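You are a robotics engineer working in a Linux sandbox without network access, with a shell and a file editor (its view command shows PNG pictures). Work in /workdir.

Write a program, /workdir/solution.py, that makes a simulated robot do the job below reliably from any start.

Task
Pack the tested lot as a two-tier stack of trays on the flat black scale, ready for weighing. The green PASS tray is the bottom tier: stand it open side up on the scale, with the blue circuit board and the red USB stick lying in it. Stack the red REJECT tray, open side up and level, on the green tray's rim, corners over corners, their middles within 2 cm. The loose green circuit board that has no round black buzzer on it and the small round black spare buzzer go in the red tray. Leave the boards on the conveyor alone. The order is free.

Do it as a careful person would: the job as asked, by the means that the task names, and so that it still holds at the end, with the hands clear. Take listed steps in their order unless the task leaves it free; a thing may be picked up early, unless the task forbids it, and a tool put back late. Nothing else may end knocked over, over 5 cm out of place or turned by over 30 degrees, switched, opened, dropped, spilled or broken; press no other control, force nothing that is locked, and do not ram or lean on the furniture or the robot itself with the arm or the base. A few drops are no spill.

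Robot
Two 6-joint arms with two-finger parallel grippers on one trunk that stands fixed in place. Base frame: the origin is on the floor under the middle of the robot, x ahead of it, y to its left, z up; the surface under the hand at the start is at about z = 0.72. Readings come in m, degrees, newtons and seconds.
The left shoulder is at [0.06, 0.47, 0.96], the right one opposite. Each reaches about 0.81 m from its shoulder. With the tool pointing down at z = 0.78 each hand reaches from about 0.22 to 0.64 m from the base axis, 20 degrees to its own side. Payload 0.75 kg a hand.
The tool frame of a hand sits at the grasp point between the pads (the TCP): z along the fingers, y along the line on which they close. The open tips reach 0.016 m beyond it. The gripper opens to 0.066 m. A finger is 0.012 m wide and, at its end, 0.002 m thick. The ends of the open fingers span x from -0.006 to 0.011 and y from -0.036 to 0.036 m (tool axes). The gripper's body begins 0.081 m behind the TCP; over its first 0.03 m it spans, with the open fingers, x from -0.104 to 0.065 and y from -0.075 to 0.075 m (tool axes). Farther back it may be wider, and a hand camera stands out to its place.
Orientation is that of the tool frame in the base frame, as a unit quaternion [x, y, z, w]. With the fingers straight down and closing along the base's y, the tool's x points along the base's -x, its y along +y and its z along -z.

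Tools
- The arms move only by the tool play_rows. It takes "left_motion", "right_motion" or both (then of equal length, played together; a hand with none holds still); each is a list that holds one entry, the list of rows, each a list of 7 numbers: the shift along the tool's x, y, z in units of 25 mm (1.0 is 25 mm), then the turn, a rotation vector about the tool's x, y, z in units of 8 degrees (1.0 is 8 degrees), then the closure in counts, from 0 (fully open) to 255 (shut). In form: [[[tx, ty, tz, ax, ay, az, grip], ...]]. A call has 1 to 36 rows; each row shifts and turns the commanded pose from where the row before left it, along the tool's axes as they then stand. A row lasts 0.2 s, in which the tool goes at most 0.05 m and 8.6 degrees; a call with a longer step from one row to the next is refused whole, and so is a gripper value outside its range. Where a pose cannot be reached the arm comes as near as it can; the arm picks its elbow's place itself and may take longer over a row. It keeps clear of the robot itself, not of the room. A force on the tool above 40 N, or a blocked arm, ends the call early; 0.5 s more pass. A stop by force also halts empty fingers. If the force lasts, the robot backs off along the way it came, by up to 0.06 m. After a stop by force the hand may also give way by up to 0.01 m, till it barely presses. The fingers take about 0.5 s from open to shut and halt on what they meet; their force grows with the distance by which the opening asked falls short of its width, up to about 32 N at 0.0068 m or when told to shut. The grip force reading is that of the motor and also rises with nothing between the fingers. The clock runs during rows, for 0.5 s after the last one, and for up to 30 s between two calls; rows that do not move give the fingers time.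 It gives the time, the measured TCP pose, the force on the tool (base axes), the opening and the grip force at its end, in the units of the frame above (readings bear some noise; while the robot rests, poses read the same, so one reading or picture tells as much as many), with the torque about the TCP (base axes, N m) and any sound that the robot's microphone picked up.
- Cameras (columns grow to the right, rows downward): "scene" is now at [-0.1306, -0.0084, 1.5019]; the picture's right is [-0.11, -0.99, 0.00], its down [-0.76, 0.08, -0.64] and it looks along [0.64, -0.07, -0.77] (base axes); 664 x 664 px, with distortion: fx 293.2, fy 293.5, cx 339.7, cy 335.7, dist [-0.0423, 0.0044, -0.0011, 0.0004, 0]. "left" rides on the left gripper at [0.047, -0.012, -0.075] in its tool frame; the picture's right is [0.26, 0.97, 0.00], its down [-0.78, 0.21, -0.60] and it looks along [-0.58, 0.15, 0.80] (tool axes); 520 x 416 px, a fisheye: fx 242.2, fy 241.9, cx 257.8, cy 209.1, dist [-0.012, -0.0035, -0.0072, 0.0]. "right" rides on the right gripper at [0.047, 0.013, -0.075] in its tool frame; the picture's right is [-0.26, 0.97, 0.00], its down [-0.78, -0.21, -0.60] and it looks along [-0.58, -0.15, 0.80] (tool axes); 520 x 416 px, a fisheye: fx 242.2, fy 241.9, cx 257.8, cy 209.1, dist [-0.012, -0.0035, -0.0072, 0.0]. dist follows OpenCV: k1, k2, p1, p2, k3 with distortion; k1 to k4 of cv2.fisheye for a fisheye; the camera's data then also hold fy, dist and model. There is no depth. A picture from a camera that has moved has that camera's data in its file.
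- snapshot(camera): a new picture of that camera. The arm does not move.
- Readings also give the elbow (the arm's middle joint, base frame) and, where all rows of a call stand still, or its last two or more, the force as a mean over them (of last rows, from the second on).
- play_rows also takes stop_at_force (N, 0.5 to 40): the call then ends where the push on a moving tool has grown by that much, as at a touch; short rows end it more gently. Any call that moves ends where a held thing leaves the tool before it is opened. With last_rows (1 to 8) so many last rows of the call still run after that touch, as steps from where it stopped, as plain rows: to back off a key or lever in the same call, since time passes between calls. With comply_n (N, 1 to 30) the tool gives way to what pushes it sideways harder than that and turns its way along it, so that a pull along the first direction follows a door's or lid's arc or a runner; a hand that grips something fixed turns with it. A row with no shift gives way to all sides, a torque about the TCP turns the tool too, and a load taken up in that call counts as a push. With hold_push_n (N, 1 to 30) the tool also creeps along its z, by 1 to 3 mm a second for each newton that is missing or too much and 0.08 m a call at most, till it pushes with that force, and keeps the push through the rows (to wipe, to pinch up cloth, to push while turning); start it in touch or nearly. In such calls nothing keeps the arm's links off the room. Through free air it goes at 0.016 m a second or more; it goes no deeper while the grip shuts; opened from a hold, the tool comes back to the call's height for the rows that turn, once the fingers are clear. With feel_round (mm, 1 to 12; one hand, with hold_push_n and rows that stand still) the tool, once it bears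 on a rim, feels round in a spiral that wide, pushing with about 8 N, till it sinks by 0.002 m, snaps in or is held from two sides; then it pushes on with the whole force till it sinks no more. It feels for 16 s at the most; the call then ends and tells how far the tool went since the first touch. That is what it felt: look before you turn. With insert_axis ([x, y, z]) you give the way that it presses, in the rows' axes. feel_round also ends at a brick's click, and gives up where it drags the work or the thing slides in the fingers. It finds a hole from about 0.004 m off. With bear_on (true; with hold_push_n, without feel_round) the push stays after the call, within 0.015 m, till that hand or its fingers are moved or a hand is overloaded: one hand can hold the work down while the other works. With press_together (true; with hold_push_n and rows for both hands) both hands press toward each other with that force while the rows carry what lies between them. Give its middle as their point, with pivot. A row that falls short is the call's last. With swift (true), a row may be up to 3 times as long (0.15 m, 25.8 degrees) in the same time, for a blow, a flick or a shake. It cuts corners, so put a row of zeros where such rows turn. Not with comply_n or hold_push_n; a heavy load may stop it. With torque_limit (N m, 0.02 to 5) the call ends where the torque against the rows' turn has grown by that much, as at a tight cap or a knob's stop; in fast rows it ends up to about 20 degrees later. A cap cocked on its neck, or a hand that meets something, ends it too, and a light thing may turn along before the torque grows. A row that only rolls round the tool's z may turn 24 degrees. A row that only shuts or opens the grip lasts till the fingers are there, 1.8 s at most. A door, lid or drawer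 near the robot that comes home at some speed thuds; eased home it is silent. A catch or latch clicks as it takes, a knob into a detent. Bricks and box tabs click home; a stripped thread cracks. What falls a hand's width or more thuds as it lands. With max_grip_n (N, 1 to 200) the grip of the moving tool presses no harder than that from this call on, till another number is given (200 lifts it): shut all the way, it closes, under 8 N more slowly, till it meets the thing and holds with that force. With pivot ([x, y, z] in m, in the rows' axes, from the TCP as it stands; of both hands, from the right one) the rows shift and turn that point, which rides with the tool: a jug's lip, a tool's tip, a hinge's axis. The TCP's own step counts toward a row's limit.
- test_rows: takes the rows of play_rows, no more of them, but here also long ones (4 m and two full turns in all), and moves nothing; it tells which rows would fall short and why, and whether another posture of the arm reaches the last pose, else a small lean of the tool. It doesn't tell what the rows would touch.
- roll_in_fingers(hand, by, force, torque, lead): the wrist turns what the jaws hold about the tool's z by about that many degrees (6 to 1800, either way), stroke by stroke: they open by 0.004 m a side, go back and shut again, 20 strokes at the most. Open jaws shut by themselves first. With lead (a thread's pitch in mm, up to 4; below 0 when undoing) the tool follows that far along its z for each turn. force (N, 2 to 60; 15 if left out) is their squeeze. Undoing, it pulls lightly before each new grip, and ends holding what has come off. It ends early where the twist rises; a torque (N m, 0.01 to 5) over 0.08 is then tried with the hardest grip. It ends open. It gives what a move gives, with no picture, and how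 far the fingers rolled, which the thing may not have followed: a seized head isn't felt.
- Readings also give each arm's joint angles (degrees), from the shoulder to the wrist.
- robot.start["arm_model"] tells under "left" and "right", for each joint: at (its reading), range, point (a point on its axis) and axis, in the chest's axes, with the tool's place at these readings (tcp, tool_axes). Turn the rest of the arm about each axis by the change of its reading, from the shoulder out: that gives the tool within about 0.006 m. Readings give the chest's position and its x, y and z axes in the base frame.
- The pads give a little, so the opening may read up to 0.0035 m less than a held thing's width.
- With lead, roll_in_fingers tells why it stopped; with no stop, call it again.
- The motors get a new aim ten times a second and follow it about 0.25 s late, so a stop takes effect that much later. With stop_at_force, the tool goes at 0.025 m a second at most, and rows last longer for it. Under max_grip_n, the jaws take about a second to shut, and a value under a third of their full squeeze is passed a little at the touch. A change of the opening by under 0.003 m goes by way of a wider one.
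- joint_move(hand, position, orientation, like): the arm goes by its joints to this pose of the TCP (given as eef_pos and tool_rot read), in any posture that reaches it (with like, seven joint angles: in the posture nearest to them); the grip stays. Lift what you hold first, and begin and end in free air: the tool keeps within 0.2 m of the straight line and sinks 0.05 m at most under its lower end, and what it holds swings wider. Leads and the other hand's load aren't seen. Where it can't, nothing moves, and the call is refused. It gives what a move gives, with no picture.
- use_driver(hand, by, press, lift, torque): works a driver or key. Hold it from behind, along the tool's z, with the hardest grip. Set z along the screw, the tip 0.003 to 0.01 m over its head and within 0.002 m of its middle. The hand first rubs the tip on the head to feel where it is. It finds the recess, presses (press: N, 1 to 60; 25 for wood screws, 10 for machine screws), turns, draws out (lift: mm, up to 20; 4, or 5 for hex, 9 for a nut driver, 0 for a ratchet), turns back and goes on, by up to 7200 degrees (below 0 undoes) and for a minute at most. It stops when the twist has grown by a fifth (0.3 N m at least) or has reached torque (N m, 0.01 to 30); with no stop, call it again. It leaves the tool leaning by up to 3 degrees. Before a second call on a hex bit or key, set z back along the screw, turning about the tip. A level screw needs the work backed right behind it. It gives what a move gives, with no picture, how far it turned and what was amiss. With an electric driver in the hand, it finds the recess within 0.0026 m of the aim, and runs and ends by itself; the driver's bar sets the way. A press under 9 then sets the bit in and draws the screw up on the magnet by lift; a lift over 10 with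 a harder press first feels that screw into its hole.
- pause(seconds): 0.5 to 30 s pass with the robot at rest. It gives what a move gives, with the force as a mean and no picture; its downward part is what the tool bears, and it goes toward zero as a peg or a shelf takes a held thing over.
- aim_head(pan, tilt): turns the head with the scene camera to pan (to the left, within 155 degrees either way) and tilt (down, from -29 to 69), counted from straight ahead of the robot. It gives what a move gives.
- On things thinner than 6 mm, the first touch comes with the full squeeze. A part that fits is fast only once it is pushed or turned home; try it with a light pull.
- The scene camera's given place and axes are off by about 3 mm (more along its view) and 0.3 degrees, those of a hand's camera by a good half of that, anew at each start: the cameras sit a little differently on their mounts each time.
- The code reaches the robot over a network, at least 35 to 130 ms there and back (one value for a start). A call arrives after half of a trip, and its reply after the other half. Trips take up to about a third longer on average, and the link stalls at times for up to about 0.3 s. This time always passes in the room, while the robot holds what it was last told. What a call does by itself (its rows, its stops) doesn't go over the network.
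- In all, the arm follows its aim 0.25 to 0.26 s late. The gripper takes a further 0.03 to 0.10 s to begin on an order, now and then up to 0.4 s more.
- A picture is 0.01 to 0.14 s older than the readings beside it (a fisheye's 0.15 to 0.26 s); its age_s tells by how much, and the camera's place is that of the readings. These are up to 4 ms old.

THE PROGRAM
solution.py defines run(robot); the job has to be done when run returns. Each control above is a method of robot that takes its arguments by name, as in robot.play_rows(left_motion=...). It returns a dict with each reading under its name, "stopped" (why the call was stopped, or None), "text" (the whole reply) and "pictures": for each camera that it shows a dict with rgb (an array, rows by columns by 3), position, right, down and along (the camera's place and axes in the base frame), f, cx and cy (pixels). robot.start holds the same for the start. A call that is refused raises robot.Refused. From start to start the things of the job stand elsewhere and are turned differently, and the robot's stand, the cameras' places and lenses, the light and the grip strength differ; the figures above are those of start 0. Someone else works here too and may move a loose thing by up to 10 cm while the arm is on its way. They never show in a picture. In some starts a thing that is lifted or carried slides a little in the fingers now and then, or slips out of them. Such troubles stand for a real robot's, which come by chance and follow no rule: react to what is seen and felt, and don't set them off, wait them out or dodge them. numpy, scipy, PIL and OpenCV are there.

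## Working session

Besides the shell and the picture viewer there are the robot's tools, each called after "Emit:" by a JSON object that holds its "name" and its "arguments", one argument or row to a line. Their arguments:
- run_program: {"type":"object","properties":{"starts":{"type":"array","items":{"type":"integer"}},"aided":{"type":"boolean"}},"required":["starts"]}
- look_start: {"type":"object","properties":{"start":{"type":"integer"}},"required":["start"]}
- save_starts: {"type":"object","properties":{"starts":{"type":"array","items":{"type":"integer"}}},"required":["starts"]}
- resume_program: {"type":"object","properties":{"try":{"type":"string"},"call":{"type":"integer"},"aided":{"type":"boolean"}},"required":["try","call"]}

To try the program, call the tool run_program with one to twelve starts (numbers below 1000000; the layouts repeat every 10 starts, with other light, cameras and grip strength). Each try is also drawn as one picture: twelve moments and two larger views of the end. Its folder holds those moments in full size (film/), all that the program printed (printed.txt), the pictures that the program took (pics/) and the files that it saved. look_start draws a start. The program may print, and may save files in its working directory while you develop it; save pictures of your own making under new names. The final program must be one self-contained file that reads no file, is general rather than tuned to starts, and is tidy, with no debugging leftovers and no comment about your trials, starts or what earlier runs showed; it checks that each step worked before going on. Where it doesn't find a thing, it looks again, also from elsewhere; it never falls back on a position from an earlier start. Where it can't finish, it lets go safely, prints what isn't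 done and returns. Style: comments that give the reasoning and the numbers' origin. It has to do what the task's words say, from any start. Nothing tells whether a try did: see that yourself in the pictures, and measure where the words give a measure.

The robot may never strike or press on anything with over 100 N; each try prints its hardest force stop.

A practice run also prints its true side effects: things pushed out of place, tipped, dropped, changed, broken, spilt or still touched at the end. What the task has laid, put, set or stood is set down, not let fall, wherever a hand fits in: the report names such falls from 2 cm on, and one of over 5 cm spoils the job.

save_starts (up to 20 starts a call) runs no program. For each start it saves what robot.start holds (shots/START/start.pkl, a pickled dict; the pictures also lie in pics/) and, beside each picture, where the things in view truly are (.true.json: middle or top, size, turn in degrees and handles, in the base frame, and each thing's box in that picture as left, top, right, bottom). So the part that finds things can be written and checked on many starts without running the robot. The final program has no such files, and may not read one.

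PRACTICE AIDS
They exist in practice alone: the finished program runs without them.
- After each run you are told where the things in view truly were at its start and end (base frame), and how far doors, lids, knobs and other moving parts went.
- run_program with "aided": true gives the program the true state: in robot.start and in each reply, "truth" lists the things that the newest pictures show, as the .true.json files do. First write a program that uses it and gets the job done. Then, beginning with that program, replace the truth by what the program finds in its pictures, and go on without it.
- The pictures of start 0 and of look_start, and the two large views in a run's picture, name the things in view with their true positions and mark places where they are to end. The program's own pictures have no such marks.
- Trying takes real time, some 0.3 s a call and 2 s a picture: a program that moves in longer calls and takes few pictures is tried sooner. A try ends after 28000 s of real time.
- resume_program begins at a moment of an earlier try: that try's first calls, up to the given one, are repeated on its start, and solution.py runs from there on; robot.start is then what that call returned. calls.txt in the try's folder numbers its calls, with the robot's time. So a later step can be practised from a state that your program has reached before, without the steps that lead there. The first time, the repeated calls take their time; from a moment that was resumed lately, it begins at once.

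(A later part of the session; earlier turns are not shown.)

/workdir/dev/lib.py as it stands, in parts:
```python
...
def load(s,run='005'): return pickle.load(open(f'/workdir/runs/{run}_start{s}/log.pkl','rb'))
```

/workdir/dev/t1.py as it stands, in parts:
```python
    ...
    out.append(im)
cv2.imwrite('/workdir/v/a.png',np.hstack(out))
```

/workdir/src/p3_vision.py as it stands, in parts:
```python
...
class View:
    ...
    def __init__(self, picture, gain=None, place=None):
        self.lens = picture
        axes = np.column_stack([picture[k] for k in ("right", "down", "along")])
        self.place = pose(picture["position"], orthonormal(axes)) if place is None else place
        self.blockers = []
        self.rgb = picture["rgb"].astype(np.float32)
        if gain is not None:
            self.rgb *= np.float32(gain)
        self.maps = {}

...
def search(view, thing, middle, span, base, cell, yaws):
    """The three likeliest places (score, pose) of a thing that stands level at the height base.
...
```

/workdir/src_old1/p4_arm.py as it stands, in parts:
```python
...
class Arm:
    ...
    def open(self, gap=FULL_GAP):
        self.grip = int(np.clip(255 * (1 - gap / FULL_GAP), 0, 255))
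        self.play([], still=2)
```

View /workdir/runs/055_start74222/film.png

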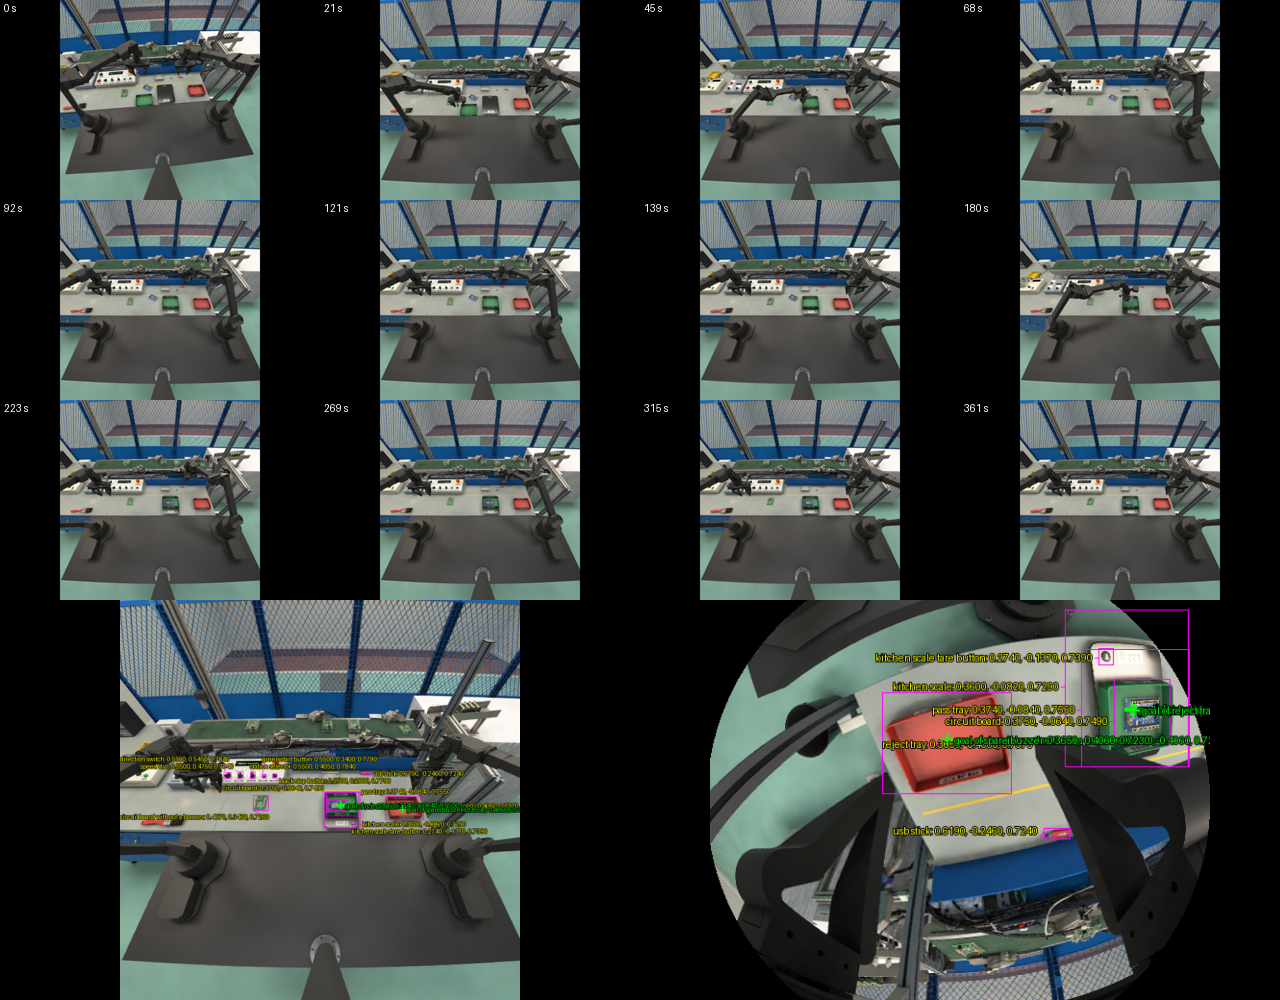

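```bash
cd /workdir/runs/055_start74222 && ls film; ls pics | grep png | tr '\n' ' '; sed -n 130,190p calls.txt | tr '\n' ';'; cat ../../dev/sheet.py; cat ../../dev/h.py; cat ../../dev/lib.py | head -20
```

```text
00_0s.png
01_21s.png
02_45s.png
03_68s.png
04_92s.png
05_121s.png
06_139s.png
07_180s.png
08_223s.png
09_269s.png
10_315s.png
11_361s.png
000_left.png 000_right.png 000_scene.png 007_scene.png 011_left.png 016_left.png 024_left.png 042_scene.png 045_right.png 049_right.png 051_right.png 056_right.png 063_right.png 065_right.png 074_scene.png 078_right.png 084_right.png 086_right.png 092_scene.png 096_left.png 099_left.png 104_left.png 106_left.png 120_left.png 137_left.png 139_scene.png 141_right.png 145_right.png 147_right.png 154_scene.png 157_right.png 161_right.png 163_right.png 183_scene.png 185_right.png 188_right.png 191_right.png 198_scene.png 201_right.png 205_right.png 207_right.png 223_scene.png 130 250.3 s snapshot;131 255.0 s play_rows;132 256.6 s play_rows;133 256.7 s snapshot;134 258.5 s play_rows;135 258.5 s snapshot;136 264.4 s play_rows;137 266.9 s play_rows;138 268.7 s play_rows;139 269.7 s play_rows;140 270.5 s joint_move;141 271.6 s play_rows;142 272.4 s joint_move;143 273.8 s play_rows;144 274.6 s joint_move;145 275.9 s play_rows;146 276.8 s joint_move;147 278.3 s play_rows;148 279.1 s joint_move;149 280.2 s play_rows;150 281.0 s joint_move;151 282.6 s play_rows;152 287.5 s play_rows;153 287.5 s snapshot;154 294.8 s play_rows;155 294.8 s snapshot;156 300.1 s play_rows;157 301.6 s play_rows;158 301.7 s snapshot;159 303.5 s play_rows;160 303.6 s snapshot;161 304.6 s play_rows;162 305.4 s joint_move;163 306.5 s play_rows;164 307.3 s joint_move;165 309.1 s play_rows;166 314.5 s play_rows;167 314.5 s snapshot;168 325.4 s play_rows;169 326.1 s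 play_rows;170 326.2 s snapshot;171 331.1 s play_rows;172 332.7 s play_rows;173 332.8 s snapshot;174 334.5 s play_rows;175 334.6 s snapshot;176 340.4 s play_rows;177 343.5 s play_rows;178 344.7 s play_rows;179 345.5 s joint_move;180 346.9 s play_rows;181 347.8 s joint_move;182 349.4 s play_rows;183 350.8 s joint_move;184 351.9 s play_rows;185 352.7 s joint_move;186 353.7 s play_rows;187 354.5 s joint_move;188 356.1 s play_rows;189 360.7 s play_rows;190 360.7 s snapshot;import sys,cv2,numpy as np,glob,os
def sheet(files,out,cols=3,fx=1.25,crop=None):
    ims=[]
    for f in files:
        im=cv2.imread(f)
        if crop: im=im[crop[1]:crop[3],crop[0]:crop[2]]
        elif im.shape[0]!=416: im=cv2.resize(im[150:566,72:592],(520,416))
        im=cv2.resize(im,None,fx=fx,fy=fx,interpolation=cv2.INTER_CUBIC)
        cv2.putText(im,os.path.basename(f)[:-4],(5,18),0,0.6,(0,255,255),2)
        ims.append(im)
    while len(ims)%cols: ims.append(ims[0]*0)
    cv2.imwrite(out,np.vstack([np.hstack(ims[i:i+cols]) for i in range(0,len(ims),cols)]))
if __name__=='__main__':
    d=sys.argv[1]; cols=int(sys.argv[2]); fx=float(sys.argv[3])
    fs=[sorted(glob.glob(f'{d}/pics/{int(n):03d}_*.png'))[0] for n in sys.argv[4:]]
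    sheet(fs,'v/a.png',cols,fx)


# ======== dev harness ========
import pickle, traceback, time
np.set_printoptions(precision=1, suppress=True, linewidth=200)
_N={'scale':'kitchen scale','green tray':'pass tray','red tray':'reject tray','blue board':'circuit board','green board':'circuit board without a buzzer','USB stick':'usb stick','buzzer':'spare buzzer'}
_TR={}; _F=[None,None,None]; _CALL=[0]; _SNAP=[0]; _CASES=[]; _LAST=[None]; _J=[]; _LOADED=set()
def _w(*a):
    print('[%d]'%_CALL[0],*a,file=_F[0]); _F[0].flush()
def _tp(n):
    t=_TR.get(_N[n])
    if t is None: return None
    return flat(t['centre'][0],t['centre'][1],t['foot_top_z'][0],(t['yaw']+(90 if t['size'][1]>t['size'][0] else 0))*DEG)
def _e(T,T0):
    if T is None or T0 is None: return None
    return np.r_[(T[:3,3]-T0[:3,3])*1000,wrap(yaw_of(T)-yaw_of(T0),np.pi)/DEG,tilt_of(T)/DEG]
def _md(d): return np.r_[d[:3]*1000,d[3:]/DEG]
class _Rob:
    def __init__(s,r): s.r=r; s.start=r.start; s.Refused=r.Refused; s.upd(r.start)
    def upd(s,r):
        for t in r.get('truth',[]) or []:
            if 'size' in t and 'centre' in t and t['name'] in _N.values() and t['centre'][0]<0.72:
                o=_TR.get(t['name']); _TR[t['name']]=t
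                if o is not None and _F[0] is not None and np.linalg.norm(np.subtract(o['centre'],t['centre']))>0.0025 and t['name'] not in _LOADED:
                    _w('TRUE MOVE',t['name'],np.subtract(t['centre'],o['centre'])*1000,'tilt',t.get('tilt'))
    def __getattr__(s,k):
        f=getattr(s.r,k)
        def g(**a):
            try: r=f(**a)
            except s.Refused as e: _w('REFUSED',k,e); raise
            _CALL[0]+=1
            if _J and _J[0].load: _LOADED.update(_N[x.name] for x in _J[0].bench.things if _J[0].load.thing in (x,x.holder))
            if k=='snapshot':
                s.upd(r)
                if not _J[0].load and a['camera']=='scene': _LOADED.clear()
                _SNAP[0]+=1; r['pictures'][a['camera']]['n']=_SNAP[0]
            else: _LAST[0]=r
            if r.get('stopped'): _w('STOPPED',r['stopped'])
            if 'heard' in r.get('text','') or 'sound' in r.get('text',''): _w('SOUND',[l for l in r['text'].split('\n') if 'heard' in l or 'sound' in l])
            return r
        return g
def _wrap(cls,name,after,before=None):
    f=getattr(cls,name)
    def g(self,*a,**k):
        if before: before(self,name,*a)
        r=f(self,*a,**k); after(self,r,*a); return r
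    setattr(cls,name,g)
def _case(b,kind,v,t,*a):
    _CASES.append(dict(kind=kind,call=_CALL[0],n=v.lens.get('n'),lens={k:x for k,x in v.lens.items() if k!='rgb'},place=v.place.copy(),
      blockers=[(T,s.corners,s.normals,s.offsets) for T,s in v.blockers],thing=t.name,args=a,
      state=[(x.holder and x.holder.name,x.seat) for x in b.things],astray=[x.astray for x in b.things],truth={x.name:_tp(x.name) for x in b.things},tilt={x.name:_TR.get(_N[x.name],{}).get('tilt') for x in b.things}))
def _rel(a,b):
    A,B=_tp(a),_tp(b)
    if A is None or B is None: return None
    return '%s tilt %s'%(_e(inv(B)@A,np.eye(4))[:4],_TR[_N[a]].get('tilt'))
def _se(t):
    if t.pose is None: return ' None'
    return (_e(t.pose,_tp(t.name))[:4] if _tp(t.name) is not None else t.pose[:3,3]*1000).round().astype(int)
_wrap(Bench,'survey',lambda j,r,v:_w('survey',j.rear[:2,3]*1000,*['%s%s%s'%(t.name,'*' if t.holder else '',_se(t)) for t in j.things if t.holder is None or isinstance(t,Tray)]))
_wrap(Bench,'see',lambda j,r,arm,t,*a:_w('see',arm.side,t.name,r,'ASTRAY'*t.astray+'OVER'*int(getattr(t,'overturned',0)),'%.2f %.2f'%(_F[2].score,_F[2].share) if _F[2] else None,_F[2] and _F[2].spread[3:5]/DEG,'err',_e(t.pose,_tp(t.name)),*(['shift',arm.shift*1000,Rotation.from_matrix(arm.twist).as_rotvec()/DEG] if isinstance(t,Tray) else [])))
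_mp=make_plan
def make_plan(b,arms,t,*a):
    p=_mp(b,arms,t,*a)
    if p is None: return p
    _w('PLAN',t.name,p.arm.side,'lean %.0f'%(np.arcsin(-p.grip[2,0])/DEG),p.grip[:3,3]*1000,'spot',p.spot[:2,3]*1000); return p
_wrap(Job,'pick',lambda j,p,t:_w('picked',t.name,'gap %.1f'%(p.arm.gap*1000)))
_wrap(Job,'lay',lambda j,p,t:_w('LAID',t.name,t.holder and t.holder.name,'seat',_e(t.seat,np.eye(4)) if t.holder else '','true',_rel(t.name,j.bench.homes[t].name)))
_wrap(Job,'stack',lambda j,p:_w('STACKED',_e(j.bench.red.seat,np.eye(4)),'true',_rel('red tray','green tray')))
_wrap(Bench,'stands',lambda b,r,v:_w('stands',r,np.array(getattr(b,'dbg',[0]))*1000),lambda b,k,v:_case(b,k,v,b.red))
_wrap(Job,'seek',lambda j,p,t:_w('SOUGHT',t.name,t.holder and t.holder.name,_e(t.pose,_tp(t.name)),'true tilt',_TR.get(_N[t.name],{}).get('tilt'),'z',_TR.get(_N[t.name],{}).get('foot_top_z')))
_MV=[]
_wrap(Arm,'move',lambda a,r,g,*x:_MV.append((a.hand[2,3]-g[2,3])*1000))
_wrap(Arm,'touch_down',lambda a,h,g,*r:_w('touch',a.side,'over %.1f'%(h*1000),'hand-goal',_md(minus(a.hand,g)),'deficits',np.array(_MV)),lambda *a:_MV.clear())
_wrap(Bench,'spot',lambda j,f,*a:0,_case)
_wrap(Bench,'sight',lambda j,f,*a:_F.__setitem__(2,f))
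_fo=fit_outline
def fit_outline(view,thing,guess,sigma):
    f=_fo(view,thing,guess,sigma); _F[1]=f; return f
_wrap(Bench,'refit',lambda j,T,v,t,g,*a:_w('  refit',t.name,'%.2f'%_F[1].share,_F[1].count,None if _F[1].pose is None else _md(minus(_F[1].pose,g)),'err',_e(T,_tp(t.name))),_case)
_wrap(Job,'offset',lambda j,off,*a:_w('   stack off',_md(off),'true',_e(_tp('red tray'),None if _tp('green tray') is None else raised(_tp('green tray'),.035)),_TR.get('reject tray',{}).get('tilt')))
_wrap(Job,'__init__',lambda j,r,*a:_J.__setitem__(slice(None),[j]))
_ti=Trouble.__init__
def _tinit(s,*a): _ti(s,*a); _w('TROUBLE',*a)
Trouble.__init__=_tinit
_run=run
def run(robot):
    _F[:]=[open('log.txt','w'),None,None]; _TR.clear(); _CALL[0]=_SNAP[0]=0; _CASES.clear(); t0=time.process_time()
    try: _run(_Rob(robot))
    except Exception:
        _w(traceback.format_exc()); print('CRASH',traceback.format_exc()[-300:])
    _w('END cpu %.0f'%(time.process_time()-t0),'t',_LAST[0]['t'],*['| %s %s'%(t.name,_rel(t.name,h.name)) for t,h in _J[0].bench.homes.items()])
    pickle.dump(dict(cases=_CASES,gains=dict(scene=_J[0].gain,**{a.side:a.gain for a in _J[0].arms})),open('cases.pkl','wb'))
import glob,pickle,json,os,sys
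for f in sorted(glob.glob('/workdir/src/p*.py')): exec(compile(open(f).read(),f,'exec'))
np.set_printoptions(precision=1,suppress=True,linewidth=190)
def readT(r,side): return pose(r[side+'_eef_pos'],Rotation.from_quat(r[side+'_tool_rot']).as_matrix())
def true_pose(t):
    yaw=t['yaw']+(90 if t['size'][1]>t['size'][0] else 0)
    return flat(t['centre'][0],t['centre'][1],t['foot_top_z'][0],yaw*DEG)
def truths(i):
    d={}
    for c in ['scene','left','right']:
        for t in json.load(open(f'/workdir/shots/{i}/pics/000_{c}.true.json'))['things']:
            if 'size' in t and 'centre' in t: d[t['name']]=t
    return d
def mmdeg(d): return np.r_[d[:3]*1000,d[3:]/DEG]
def draw(view,fits,fx=2):
    im=cv2.resize(view.lens['rgb'][...,::-1].copy(),None,fx=fx,fy=fx,interpolation=cv2.INTER_CUBIC)
    for f in fits:
        if f.pose is None: continue
        p,found,good,r=getattr(f,'debug',([],[],[],0))
        for a,b,g in zip(view.project(apply(f.pose,p)),found,good):
```

```bash
cd /workdir && python3 dev/sheet.py runs/055_start74222 3 1.1 63 65 86 147 163 191 && cp v/a.png v/b.png && python3 - <<'EOF'
import cv2,numpy as np,json
d='/workdir/runs/055_start74222/'
ims=[]
for f in ['04_92s','05_121s','08_223s','09_269s']:
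    im=cv2.imread(d+'film/'+f+'.png'); print(im.shape)
    h=im.shape[0]; s=h/664
    im=im[int(190*s):int(380*s),int(360*s):int(600*s)]
    im=cv2.resize(im,(720,570),interpolation=cv2.INTER_CUBIC); cv2.putText(im,f,(5,18),0,.6,(0,255,255),2); ims.append(im)
cv2.imwrite('/workdir/v/a.png',np.vstack([np.hstack(ims[:2]),np.hstack(ims[2:])]))
for n in [49,51,56,63,65,84,86,145,147,161,163,188,191,205,207]:
    j=json.load(open(d+'pics/%03d_right.json'%n)); j=j.get('camera',j)
    print(n,np.round(j['position'],3),np.round(j['along'],2),np.round(j['right'],2))
EOF
```

```text
(400, 640, 3)
(400, 640, 3)
(400, 640, 3)
(400, 640, 3)
49 [ 0.591 -0.261  0.905] [-0.24 -0.31 -0.92] [ 0.88 -0.46 -0.07]
51 [ 0.594 -0.262  0.854] [-0.25 -0.3  -0.92] [ 0.86 -0.5  -0.07]
56 [ 0.593 -0.261  0.91 ] [-0.24 -0.3  -0.92] [ 0.86 -0.5  -0.06]
63 [ 0.582 -0.298  0.888] [ 0.43  0.69 -0.58] [-0.89  0.44 -0.14]
65 [ 0.584 -0.299  0.869] [ 0.42  0.69 -0.58] [-0.89  0.42 -0.15]
84 [ 0.622 -0.206  0.914] [-0.06 -0.45 -0.89] [ 0.89 -0.44  0.16]
86 [ 0.62  -0.209  0.896] [-0.04 -0.45 -0.89] [ 0.89 -0.43  0.18]
145 [ 0.616 -0.196  0.907] [-0.04 -0.56 -0.83] [ 0.91 -0.36  0.2 ]
147 [ 0.622 -0.194  0.904] [-0.07 -0.55 -0.83] [ 0.87 -0.44  0.22]
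161 [ 0.584 -0.281  0.899] [ 0.37  0.56 -0.75] [-0.92  0.35 -0.19]
163 [ 0.586 -0.276  0.878] [ 0.42  0.53 -0.73] [-0.88  0.43 -0.2 ]
188 [ 0.617 -0.196  0.907] [-0.04 -0.56 -0.83] [ 0.91 -0.36  0.2 ]
191 [ 0.623 -0.195  0.89 ] [-0.07 -0.56 -0.83] [ 0.88 -0.43  0.21]
205 [ 0.582 -0.282  0.899] [ 0.37  0.56 -0.74] [-0.92  0.35 -0.19]
207 [ 0.585 -0.277  0.879] [ 0.42  0.52 -0.74] [-0.88  0.42 -0.2 ]
```

View /workdir/v/b.png

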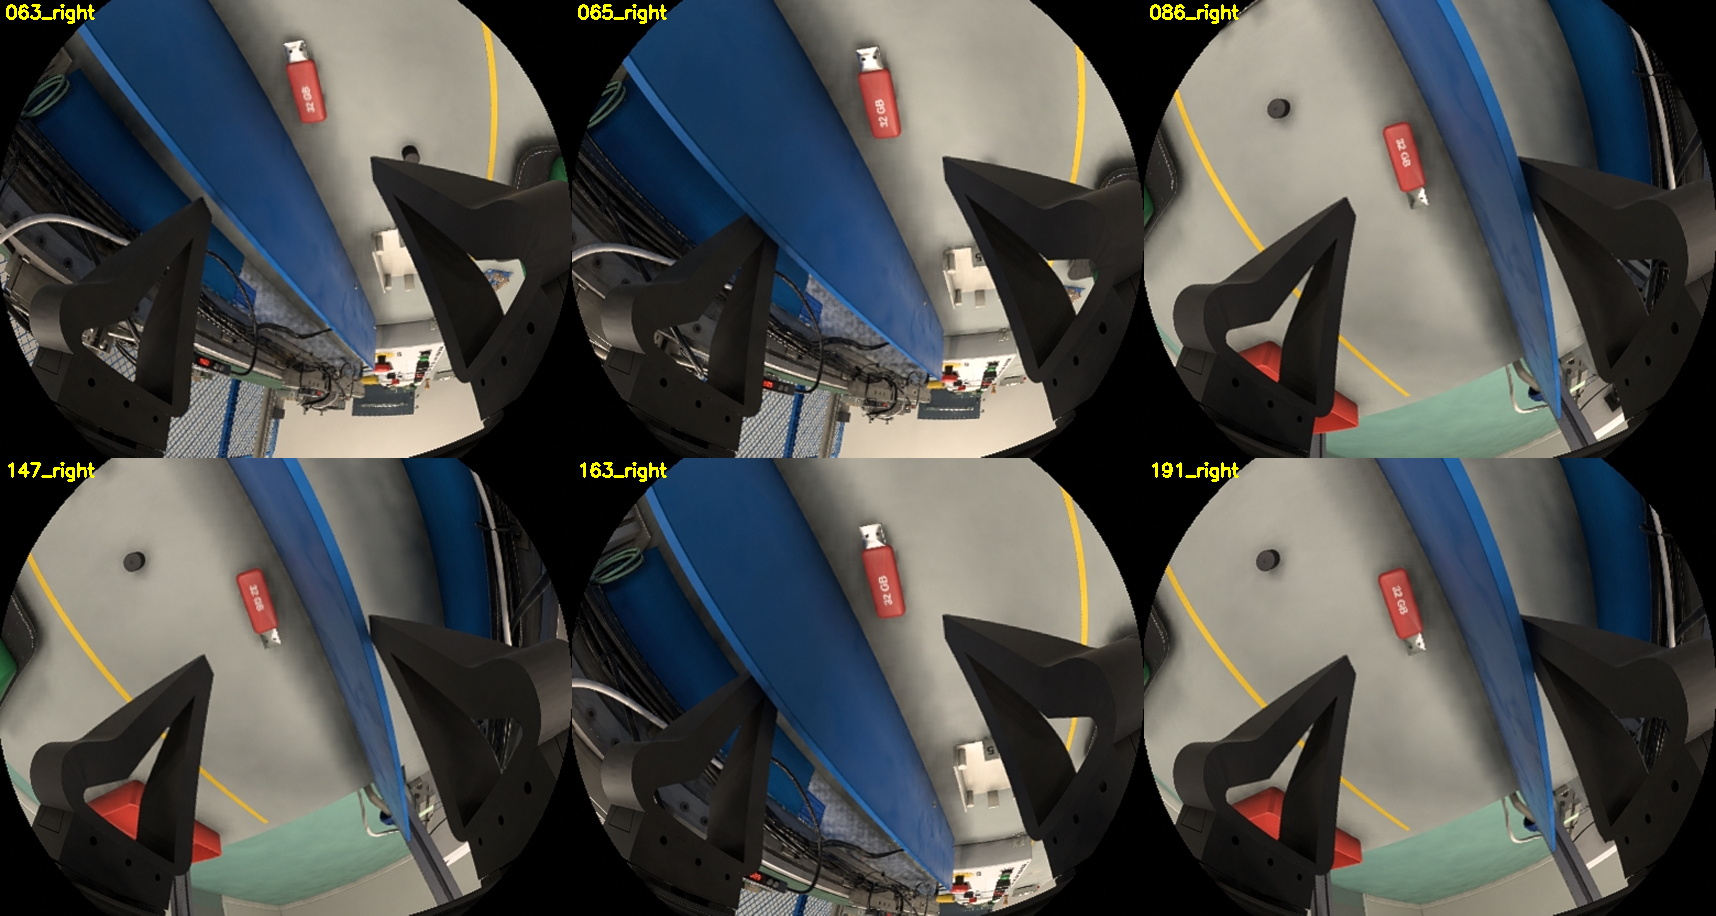

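View /workdir/v/a.png

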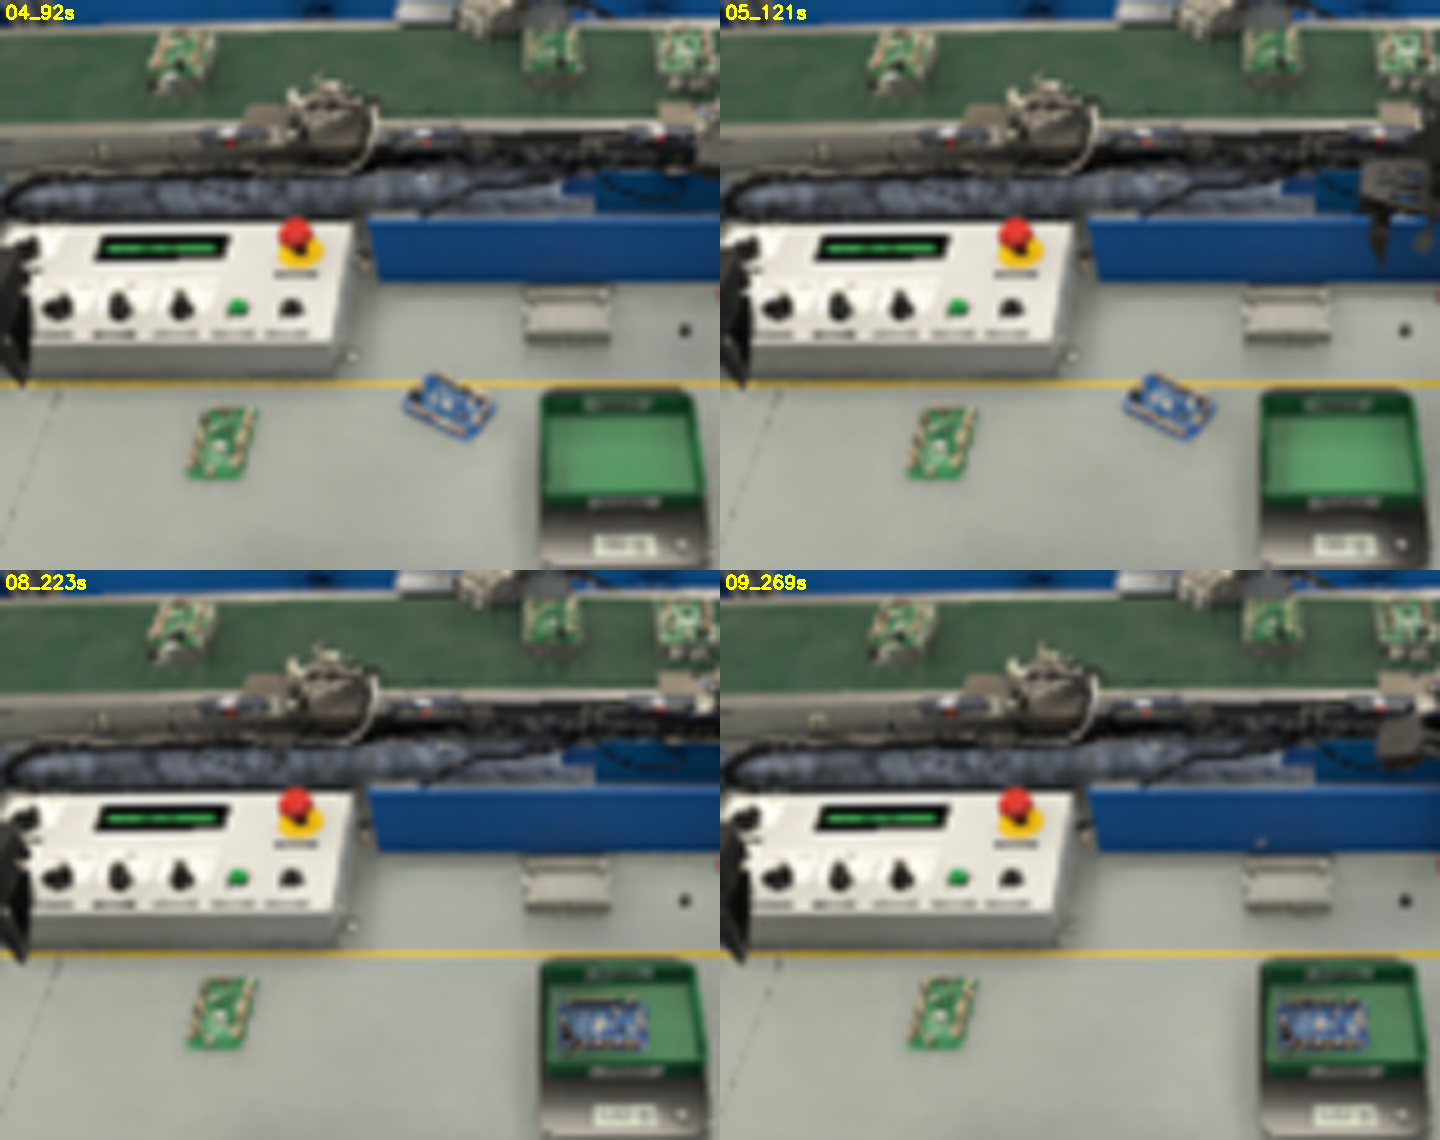

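```bash
cd /workdir/runs/055_start74111 && ls pics | grep png | tr '\n' ' '; echo; grep -n -B14 -A12 joint_move calls.txt | cut -d- -f2- | cut -d: -f2- | sed -n 17,48p | tr '\n' ';'; cd /workdir; grep -l "let fall\|dropped" -r runs/*/printed.txt runs/*/log.txt 2>/dev/null | head; grep -h "left the tool" runs/*/log.txt | grep STOPPED | wc -l
```

```text
000_left.png 000_right.png 000_scene.png 007_scene.png 011_left.png 016_left.png 024_left.png 040_scene.png 043_right.png 047_right.png 049_right.png 063_right.png 079_right.png 082_scene.png 085_left.png 090_left.png 092_left.png 105_left.png 112_scene.png 115_left.png 117_left.png 120_scene.png 123_right.png 129_right.png 136_left.png 145_scene.png 147_right.png 153_right.png 157_right.png 162_right.png 165_right.png 169_right.png 176_left.png 180_left.png 182_left.png 184_left.png 192_left.png 198_left.png 200_scene.png 202_right.png 205_right.png 208_right.png 217_right.png 220_right.png 237_right.png 239_scene.png 241_left.png 246_left.png 250_left.png 252_left.png 266_left.png 281_left.png 283_scene.png 
72 135.2 s play_rows;73 135.2 s snapshot;74 136.5 s play_rows;75 138.0 s play_rows;76 139.2 s play_rows;77 140.3 s play_rows;78 141.5 s play_rows;79 142.7 s play_rows;80 143.8 s play_rows;81 144.8 s play_rows;82 146.0 s play_rows;83 152.3 s play_rows;84 152.3 s snapshot;85 153.7 s play_rows;86 154.5 s joint_move;87 155.6 s play_rows;88 157.8 s play_rows;89 162.0 s play_rows;90 162.0 s snapshot;91 172.0 s play_rows;92 172.0 s snapshot;93 176.8 s play_rows;94 176.9 s snapshot;95 187.3 s play_rows;96 187.4 s snapshot;97 192.8 s play_rows;98 193.9 s play_rows;99 194.0 s snapshot;100 195.3 s play_rows;101 197.7 s play_rows;102 199.5 s play_rows;103 201.0 s play_rows;41
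```

```bash
cd /workdir && python3 dev/sheet.py runs/055_start74111 2 1.25 92 105 115 117; for f in $(grep -l "left the tool" runs/04[0-9]*/log.txt runs/05*/log.txt); do echo "== $f"; grep -B3 "STOPPED.*left the tool" $f | grep "picked\|STOPPED\|refit.*board\|touch" | cut -c1-105; done | tail -60
```

```text
== runs/045_start169/log.txt
[197] picked green board gap 4.6
[199]   refit green board 1.00 37 [ 1.5 -0.8 -1.4 -0.2  0.2  0.2] err [15.1  2.2  0.5  0.3  0.3]
[201] STOPPED stopped in row 6 (left hand): the held thing left the tool; the commanded pose is now the m
== runs/045_start179/log.txt
[76]   refit blue board 0.83 64 [ 1.2  1.  -1.4  0.1  1.1  0. ] err [ 4.8 -2.3 -1.1 -0.1  1.1]
[83] touch left over 5.6 hand-goal [-3.8  0.9  5.6  0.4  0.5  0. ] deficits [ 2.6 -2.5 -3.3 -0.8  1.6]
[84] picked blue board gap 4.6
[85] STOPPED stopped in row 13 (left hand): the held thing left the tool; the commanded pose is now the m
[146] STOPPED stopped in row 13 (right hand): the held thing left the tool; the commanded pose is now the
== runs/050_start180/log.txt
[32] picked green tray gap 2.1
[33] STOPPED stopped in row 10 (left hand): the held thing left the tool; the commanded pose is now the m
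[233]   refit green board 0.92 78 [ 1.7  1.2 -1.1 -0.7  1.9 -0.1] err [ 1.7  1.1  4.8 -0.6  2. ]
[243] touch left over 1.0 hand-goal [ 1.8 -1.2  0.9 -0.3 -0.6 -0.3] deficits [ 0.5  0.1 -0.2 -0.5  0.4  0
[244] picked green board gap 4.7
[245] STOPPED stopped in row 8 (left hand): the held thing left the tool; the commanded pose is now the m
== runs/050_start185/log.txt
[187]   refit green board 0.88 68 [-0.4  0.4 -0.2  1.4 -2.7  0.3] err [ 8.7 -2.3 -2.7  2.3  3. ]
[196] touch left over 3.4 hand-goal [ 1.1 -2.   3.8 -0.7 -0.1 -0.4] deficits [-0.  -0.1  0.6  0.6  0.2  2
[197] picked green board gap 4.5
[198] STOPPED stopped in row 9 (left hand): the held thing left the tool; the commanded pose is now the m
== runs/050_start187/log.txt
[150] STOPPED stopped in row 13 (right hand): the held thing left the tool; the commanded pose is now the
```

View /workdir/v/a.png

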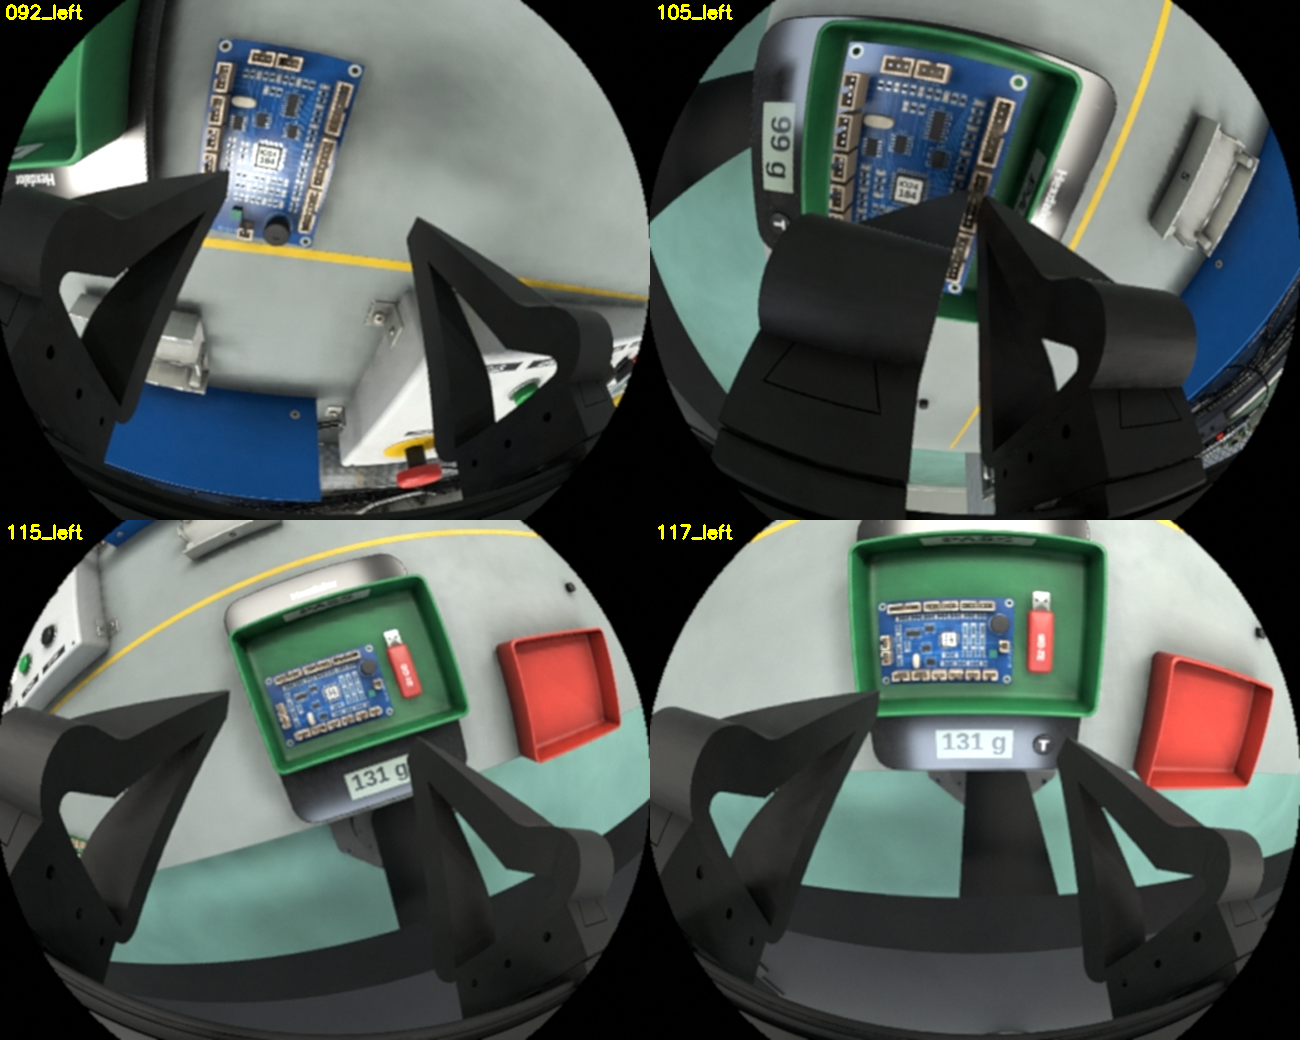

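```bash
cd /workdir && grep -H "TRUE MOVE" runs/*/log.txt | python3 -c "
import sys,re,numpy as np
seen=set()
for l in sys.stdin:
    m=re.search(r'start(\d+)/log.txt:\[(\d+)\] TRUE MOVE (.*) \[(.*)\] tilt',l)
    if not m: continue
    v=np.array(m[4].split(),float)
    if np.hypot(*v[:2])>25 and abs(v[2])<1.5 and (m[1],m[3]) not in seen:
        seen.add((m[1],m[3])); print(m[1],m[2],m[3][:15],v[:2].round(),end=' | ')
"; echo; cat dev/mc2.py; cat dev/drop.py; cat dev/ed.py; sed -n '/^FINGER_TIP/,/^def camera_offset/p' src/p3_vision.py | head -40
```

```text
4 203 circuit board w [-46.  18.] | 33 46 spare buzzer [-14. -53.] | 36 14 spare buzzer [-95. -15.] | 40 51 pass tray [40. 81.] | 43 14 spare buzzer [-84. -29.] | 46 15 spare buzzer [-10.  51.] | 48 49 pass tray [61. -6.] | 56 82 usb stick [  0. -70.] | 57 195 circuit board w [67. 64.] | 58 55 pass tray [48. 42.] | 59 54 pass tray [ 18. -24.] | 62 268 circuit board [-60.  24.] | 64 15 spare buzzer [ 17. -95.] | 60 177 usb stick [-62.  24.] | 61 15 spare buzzer [-1. 78.] | 66 15 spare buzzer [-51. -73.] | 68 15 spare buzzer [46. 22.] | 69 162 pass tray [-28. -12.] | 72 123 circuit board [86. 12.] | 76 15 spare buzzer [-39.  39.] | 78 15 spare buzzer [-34. -68.] | 68 166 circuit board [-51.  53.] | 1236 53 pass tray [30.  4.] | 1236 82 usb stick [-67. -45.] | 80 83 pass tray [-30.   7.] | 81 80 usb stick [59. 55.] | 86 15 spare buzzer [-44. -67.] | 87 197 circuit board w [  7. -99.] | 90 115 reject tray [66. 30.] | 91 42 usb stick [ 13. -96.] | 92 43 usb stick [-63. -78.] | 94 88 pass tray [-21. -69.] | 94 88 usb stick [-22. -69.] | 97 41 usb stick [-20. -82.] | 98 13 pass tray [12. 71.] | 100 81 circuit board [50. 39.] | 103 117 reject tray [ 56. -68.] | 105 136 reject tray [ -5. -61.] | 64 39 usb stick [54. 69.] |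 104 134 reject tray [ 13. -67.] | 108 80 circuit board [-33. -48.] | 109 13 pass tray [ 44. -25.] | 110 116 reject tray [93. 29.] | 115 14 pass tray [68.  6.] | 118 13 pass tray [32. 54.] | 124 77 usb stick [  4. -52.] | 111 41 usb stick [-72. -18.] | 114 79 usb stick [19. 76.] | 129 13 pass tray [ 35. -25.] | 137 188 circuit board w [-13.  55.] | 150 14 pass tray [15. 51.] | 159 113 reject tray [62. 18.] | 4211 41 usb stick [45. 37.] | 4766 13 pass tray [30.  0.] | 161 14 pass tray [10. 50.] | 162 41 usb stick [-39. -72.] | 10 84 circuit board [-40.  63.] | 160 78 circuit board [-14. -54.] | 11 15 spare buzzer [ 0. 60.] | 41111 220 spare buzzer [  0. -26.] | 180 14 pass tray [ 3. 84.] | 184 71 pass tray [-26.  15.] | 
# how often does a move by someone leave no plan?
from c1 import *
import sys,time
OFF={0:(0,0),1:(0,0),2:(-.05,-.05),3:(-.05,-.05),4:(0,0),5:(-.05,0),6:(0,0),7:(-.05,-.05),8:(-.05,-.05),9:(0,0)}
def free(b,t,T,i):
    ox,oy=OFF[i]; pts=apply(T,np.vstack([t.rim[0],[[0,0,0]]]))
    if T[0,3]<0.315+ox or T[1,3]<-0.455+oy or pts[:,0].max()>0.695+ox or pts[:,1].min()<-0.50+oy: return False
    if ((pts[:,0]>0.565+ox)&(pts[:,1]>0.27+oy)).any(): return False
    s=b.scale.pose
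    if ((abs(pts[:,0]-s[0,3]-.22)<.04)&(abs(pts[:,1]-s[1,3]-.05)<.055)).any(): return False
    for o in b.others(t):
        if o.holder is None:
            if any(o.covers(p,.008) for p in pts): return False
            if (np.abs(apply(inv(T)@o.pose,o.rim[0])[:,:2])<t.size[:2]/2+.008).all(1).any(): return False
    return True
def cases(i,N,hook=None):
    rng=np.random.default_rng(i); j=make(i); b=j.bench
    if hook: hook(j,OFF[i])
    while b.todo():
        t=next(t for t in b.todo() if b.ready(t)); h=b.homes[t]; T0=t.pose; n=0
        while n<N:
            r,a=rng.uniform(0,.06),rng.uniform(0,6.283); T=pose((r*np.cos(a),r*np.sin(a),0))@T0@flat(0,0,0,rng.uniform(-3.14,3.14))
            if not free(b,t,T,i): continue
            n+=1; t.put(T); yield j,t,T
        t.put(T0); p=make_plan(b,j.arms,t); t.put(p.target,h)
def feasible(j,t):
    b=j.bench; room=b.room(t)
    for arm in (j.arms if t.pose[1,3]>0 else j.arms[::-1]):
        for grip in t.grips():
            for op in t.openings:
                c,q=awkwardness(arm,t.pose@grip,op,room,LOOK_HEIGHT)
                if q is not None and c<3: return True
    return make_plan(b,j.arms,t) is not None
if __name__=='__main__':
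  for i in map(int,sys.argv[2:]):
    bad=[];n=0;t0=time.time()
    for j,t,T in cases(i,int(sys.argv[1])):
        n+=1
        if not feasible(j,t): bad.append('%s(%.0f %.0f %.0f)'%(t.name[0]+t.name.split()[-1][:2],T[0,3]*1000,T[1,3]*1000,wrap(yaw_of(T),np.pi)/DEG))
    print(i,len(bad),'/',n,*bad,'%.0fs'%(time.time()-t0),flush=True)

# ======== dev: injected drops ========
_carry=Job.carry; _DROP={}
def _dcarry(self,plan,end):
    if _DROP.get('job') is not self:
        _DROP.clear(); _DROP['job']=self; _DROP['rng']=np.random.default_rng(int(abs(self.robot.start['pictures']['scene']['f'])*1000))
    rng=_DROP['rng']
    if plan.thing.name not in _DROP:
        _DROP[plan.thing.name]=1
        path=way(self.bench,plan,plan.held,end,plan.arm.q)
        want=rng.uniform(0.0,0.19)
        k=next((i for i,T in enumerate(path) if i>2 and apart(T@inv(plan.grip),end)<want),len(path)-1)
        plan.arm.trace(path[:k+1]); plan.arm.set_gap(plan.arm.gap+0.012); plan.arm.move(raised(plan.arm.hand,.015)); plan.arm.set_gap(0)
        if plan.arm.gap<plan.thing.thickness[0]: raise Trouble('INJECTED %s %.0f mm before its place'%(plan.thing.name,apart(plan.held,end)*1000))
    return _carry(self,plan,end)
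Job.carry=_dcarry
def sub(f,a,b,n=1):
    f='/workdir/'+f; s=open(f).read(); assert s.count(a)>=1,(f,a); open(f,'w').write(s.replace(a,b) if n==0 else s.replace(a,b,n))
def between(f,a,b,new):
    f='/workdir/'+f; s=open(f).read(); i=s.index(a); j=s.index(b,i) if b else len(s); open(f,'w').write(s[:i]+new+s[j:])
FINGER_TIP = np.array([((12.8, 6, 0), (8.6, 2.2, 16)), ((8.6, 0, 16), (-1.3, 0, 16)),
                       ((-1.3, 0, 16), (-5.4, 0.8, 0))]) * MM


def finger_solids(gap, margin):
    """The fingers in the tool frame, each a wedge on a block; corners in mm, as their camera shows them."""
    wedge = [(-7, 0, 18), (8, 0, 18), (-7, 3, 18), (8, 3, 18), (21, 5, -39), (21, 23, -39),
             (-28, 7, -58), (-28, 28, -58)]
    block = box((-22, 6, -85), (27, 30, -40))
    return [Solid((np.array(part) * MM + (0, gap / 2, 0)) * (1, side, 1), margin)
            for part in (wedge, block) for side in (-1, 1)]


def white_balance(picture):
    """Gains that make the grey of the bench read 160, so that tints mean the same in every camera and light."""
    pixels = picture["rgb"].reshape(-1, 3).astype(float)
    level = pixels.mean(1)
    grey = (level > 70) & (level < 235) & (np.ptp(pixels, axis=1) < 0.2 * level)
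    return 160 / np.median(pixels[grey], axis=0) if grey.sum() > 1000 else np.ones(3)


class View:
    """One picture with its lens, its place and what stands in its way (pairs of a pose and a Solid)."""

    def __init__(self, picture, gain=None, place=None):
        self.lens = picture
        axes = np.column_stack([picture[k] for k in ("right", "down", "along")])
        self.place = pose(picture["position"], orthonormal(axes)) if place is None else place
        self.blockers = []
        self.rgb = picture["rgb"].astype(np.float32)
        if gain is not None:
            self.rgb *= np.float32(gain)
        self.maps = {}

    def within(self, T):
        """The same view, with places counted in the frame T."""
        view, back = copy.copy(self), inv(T)
        view.place, view.blockers = back @ self.place, [(back @ place, solid) for place, solid in self.blockers]
        return view
```

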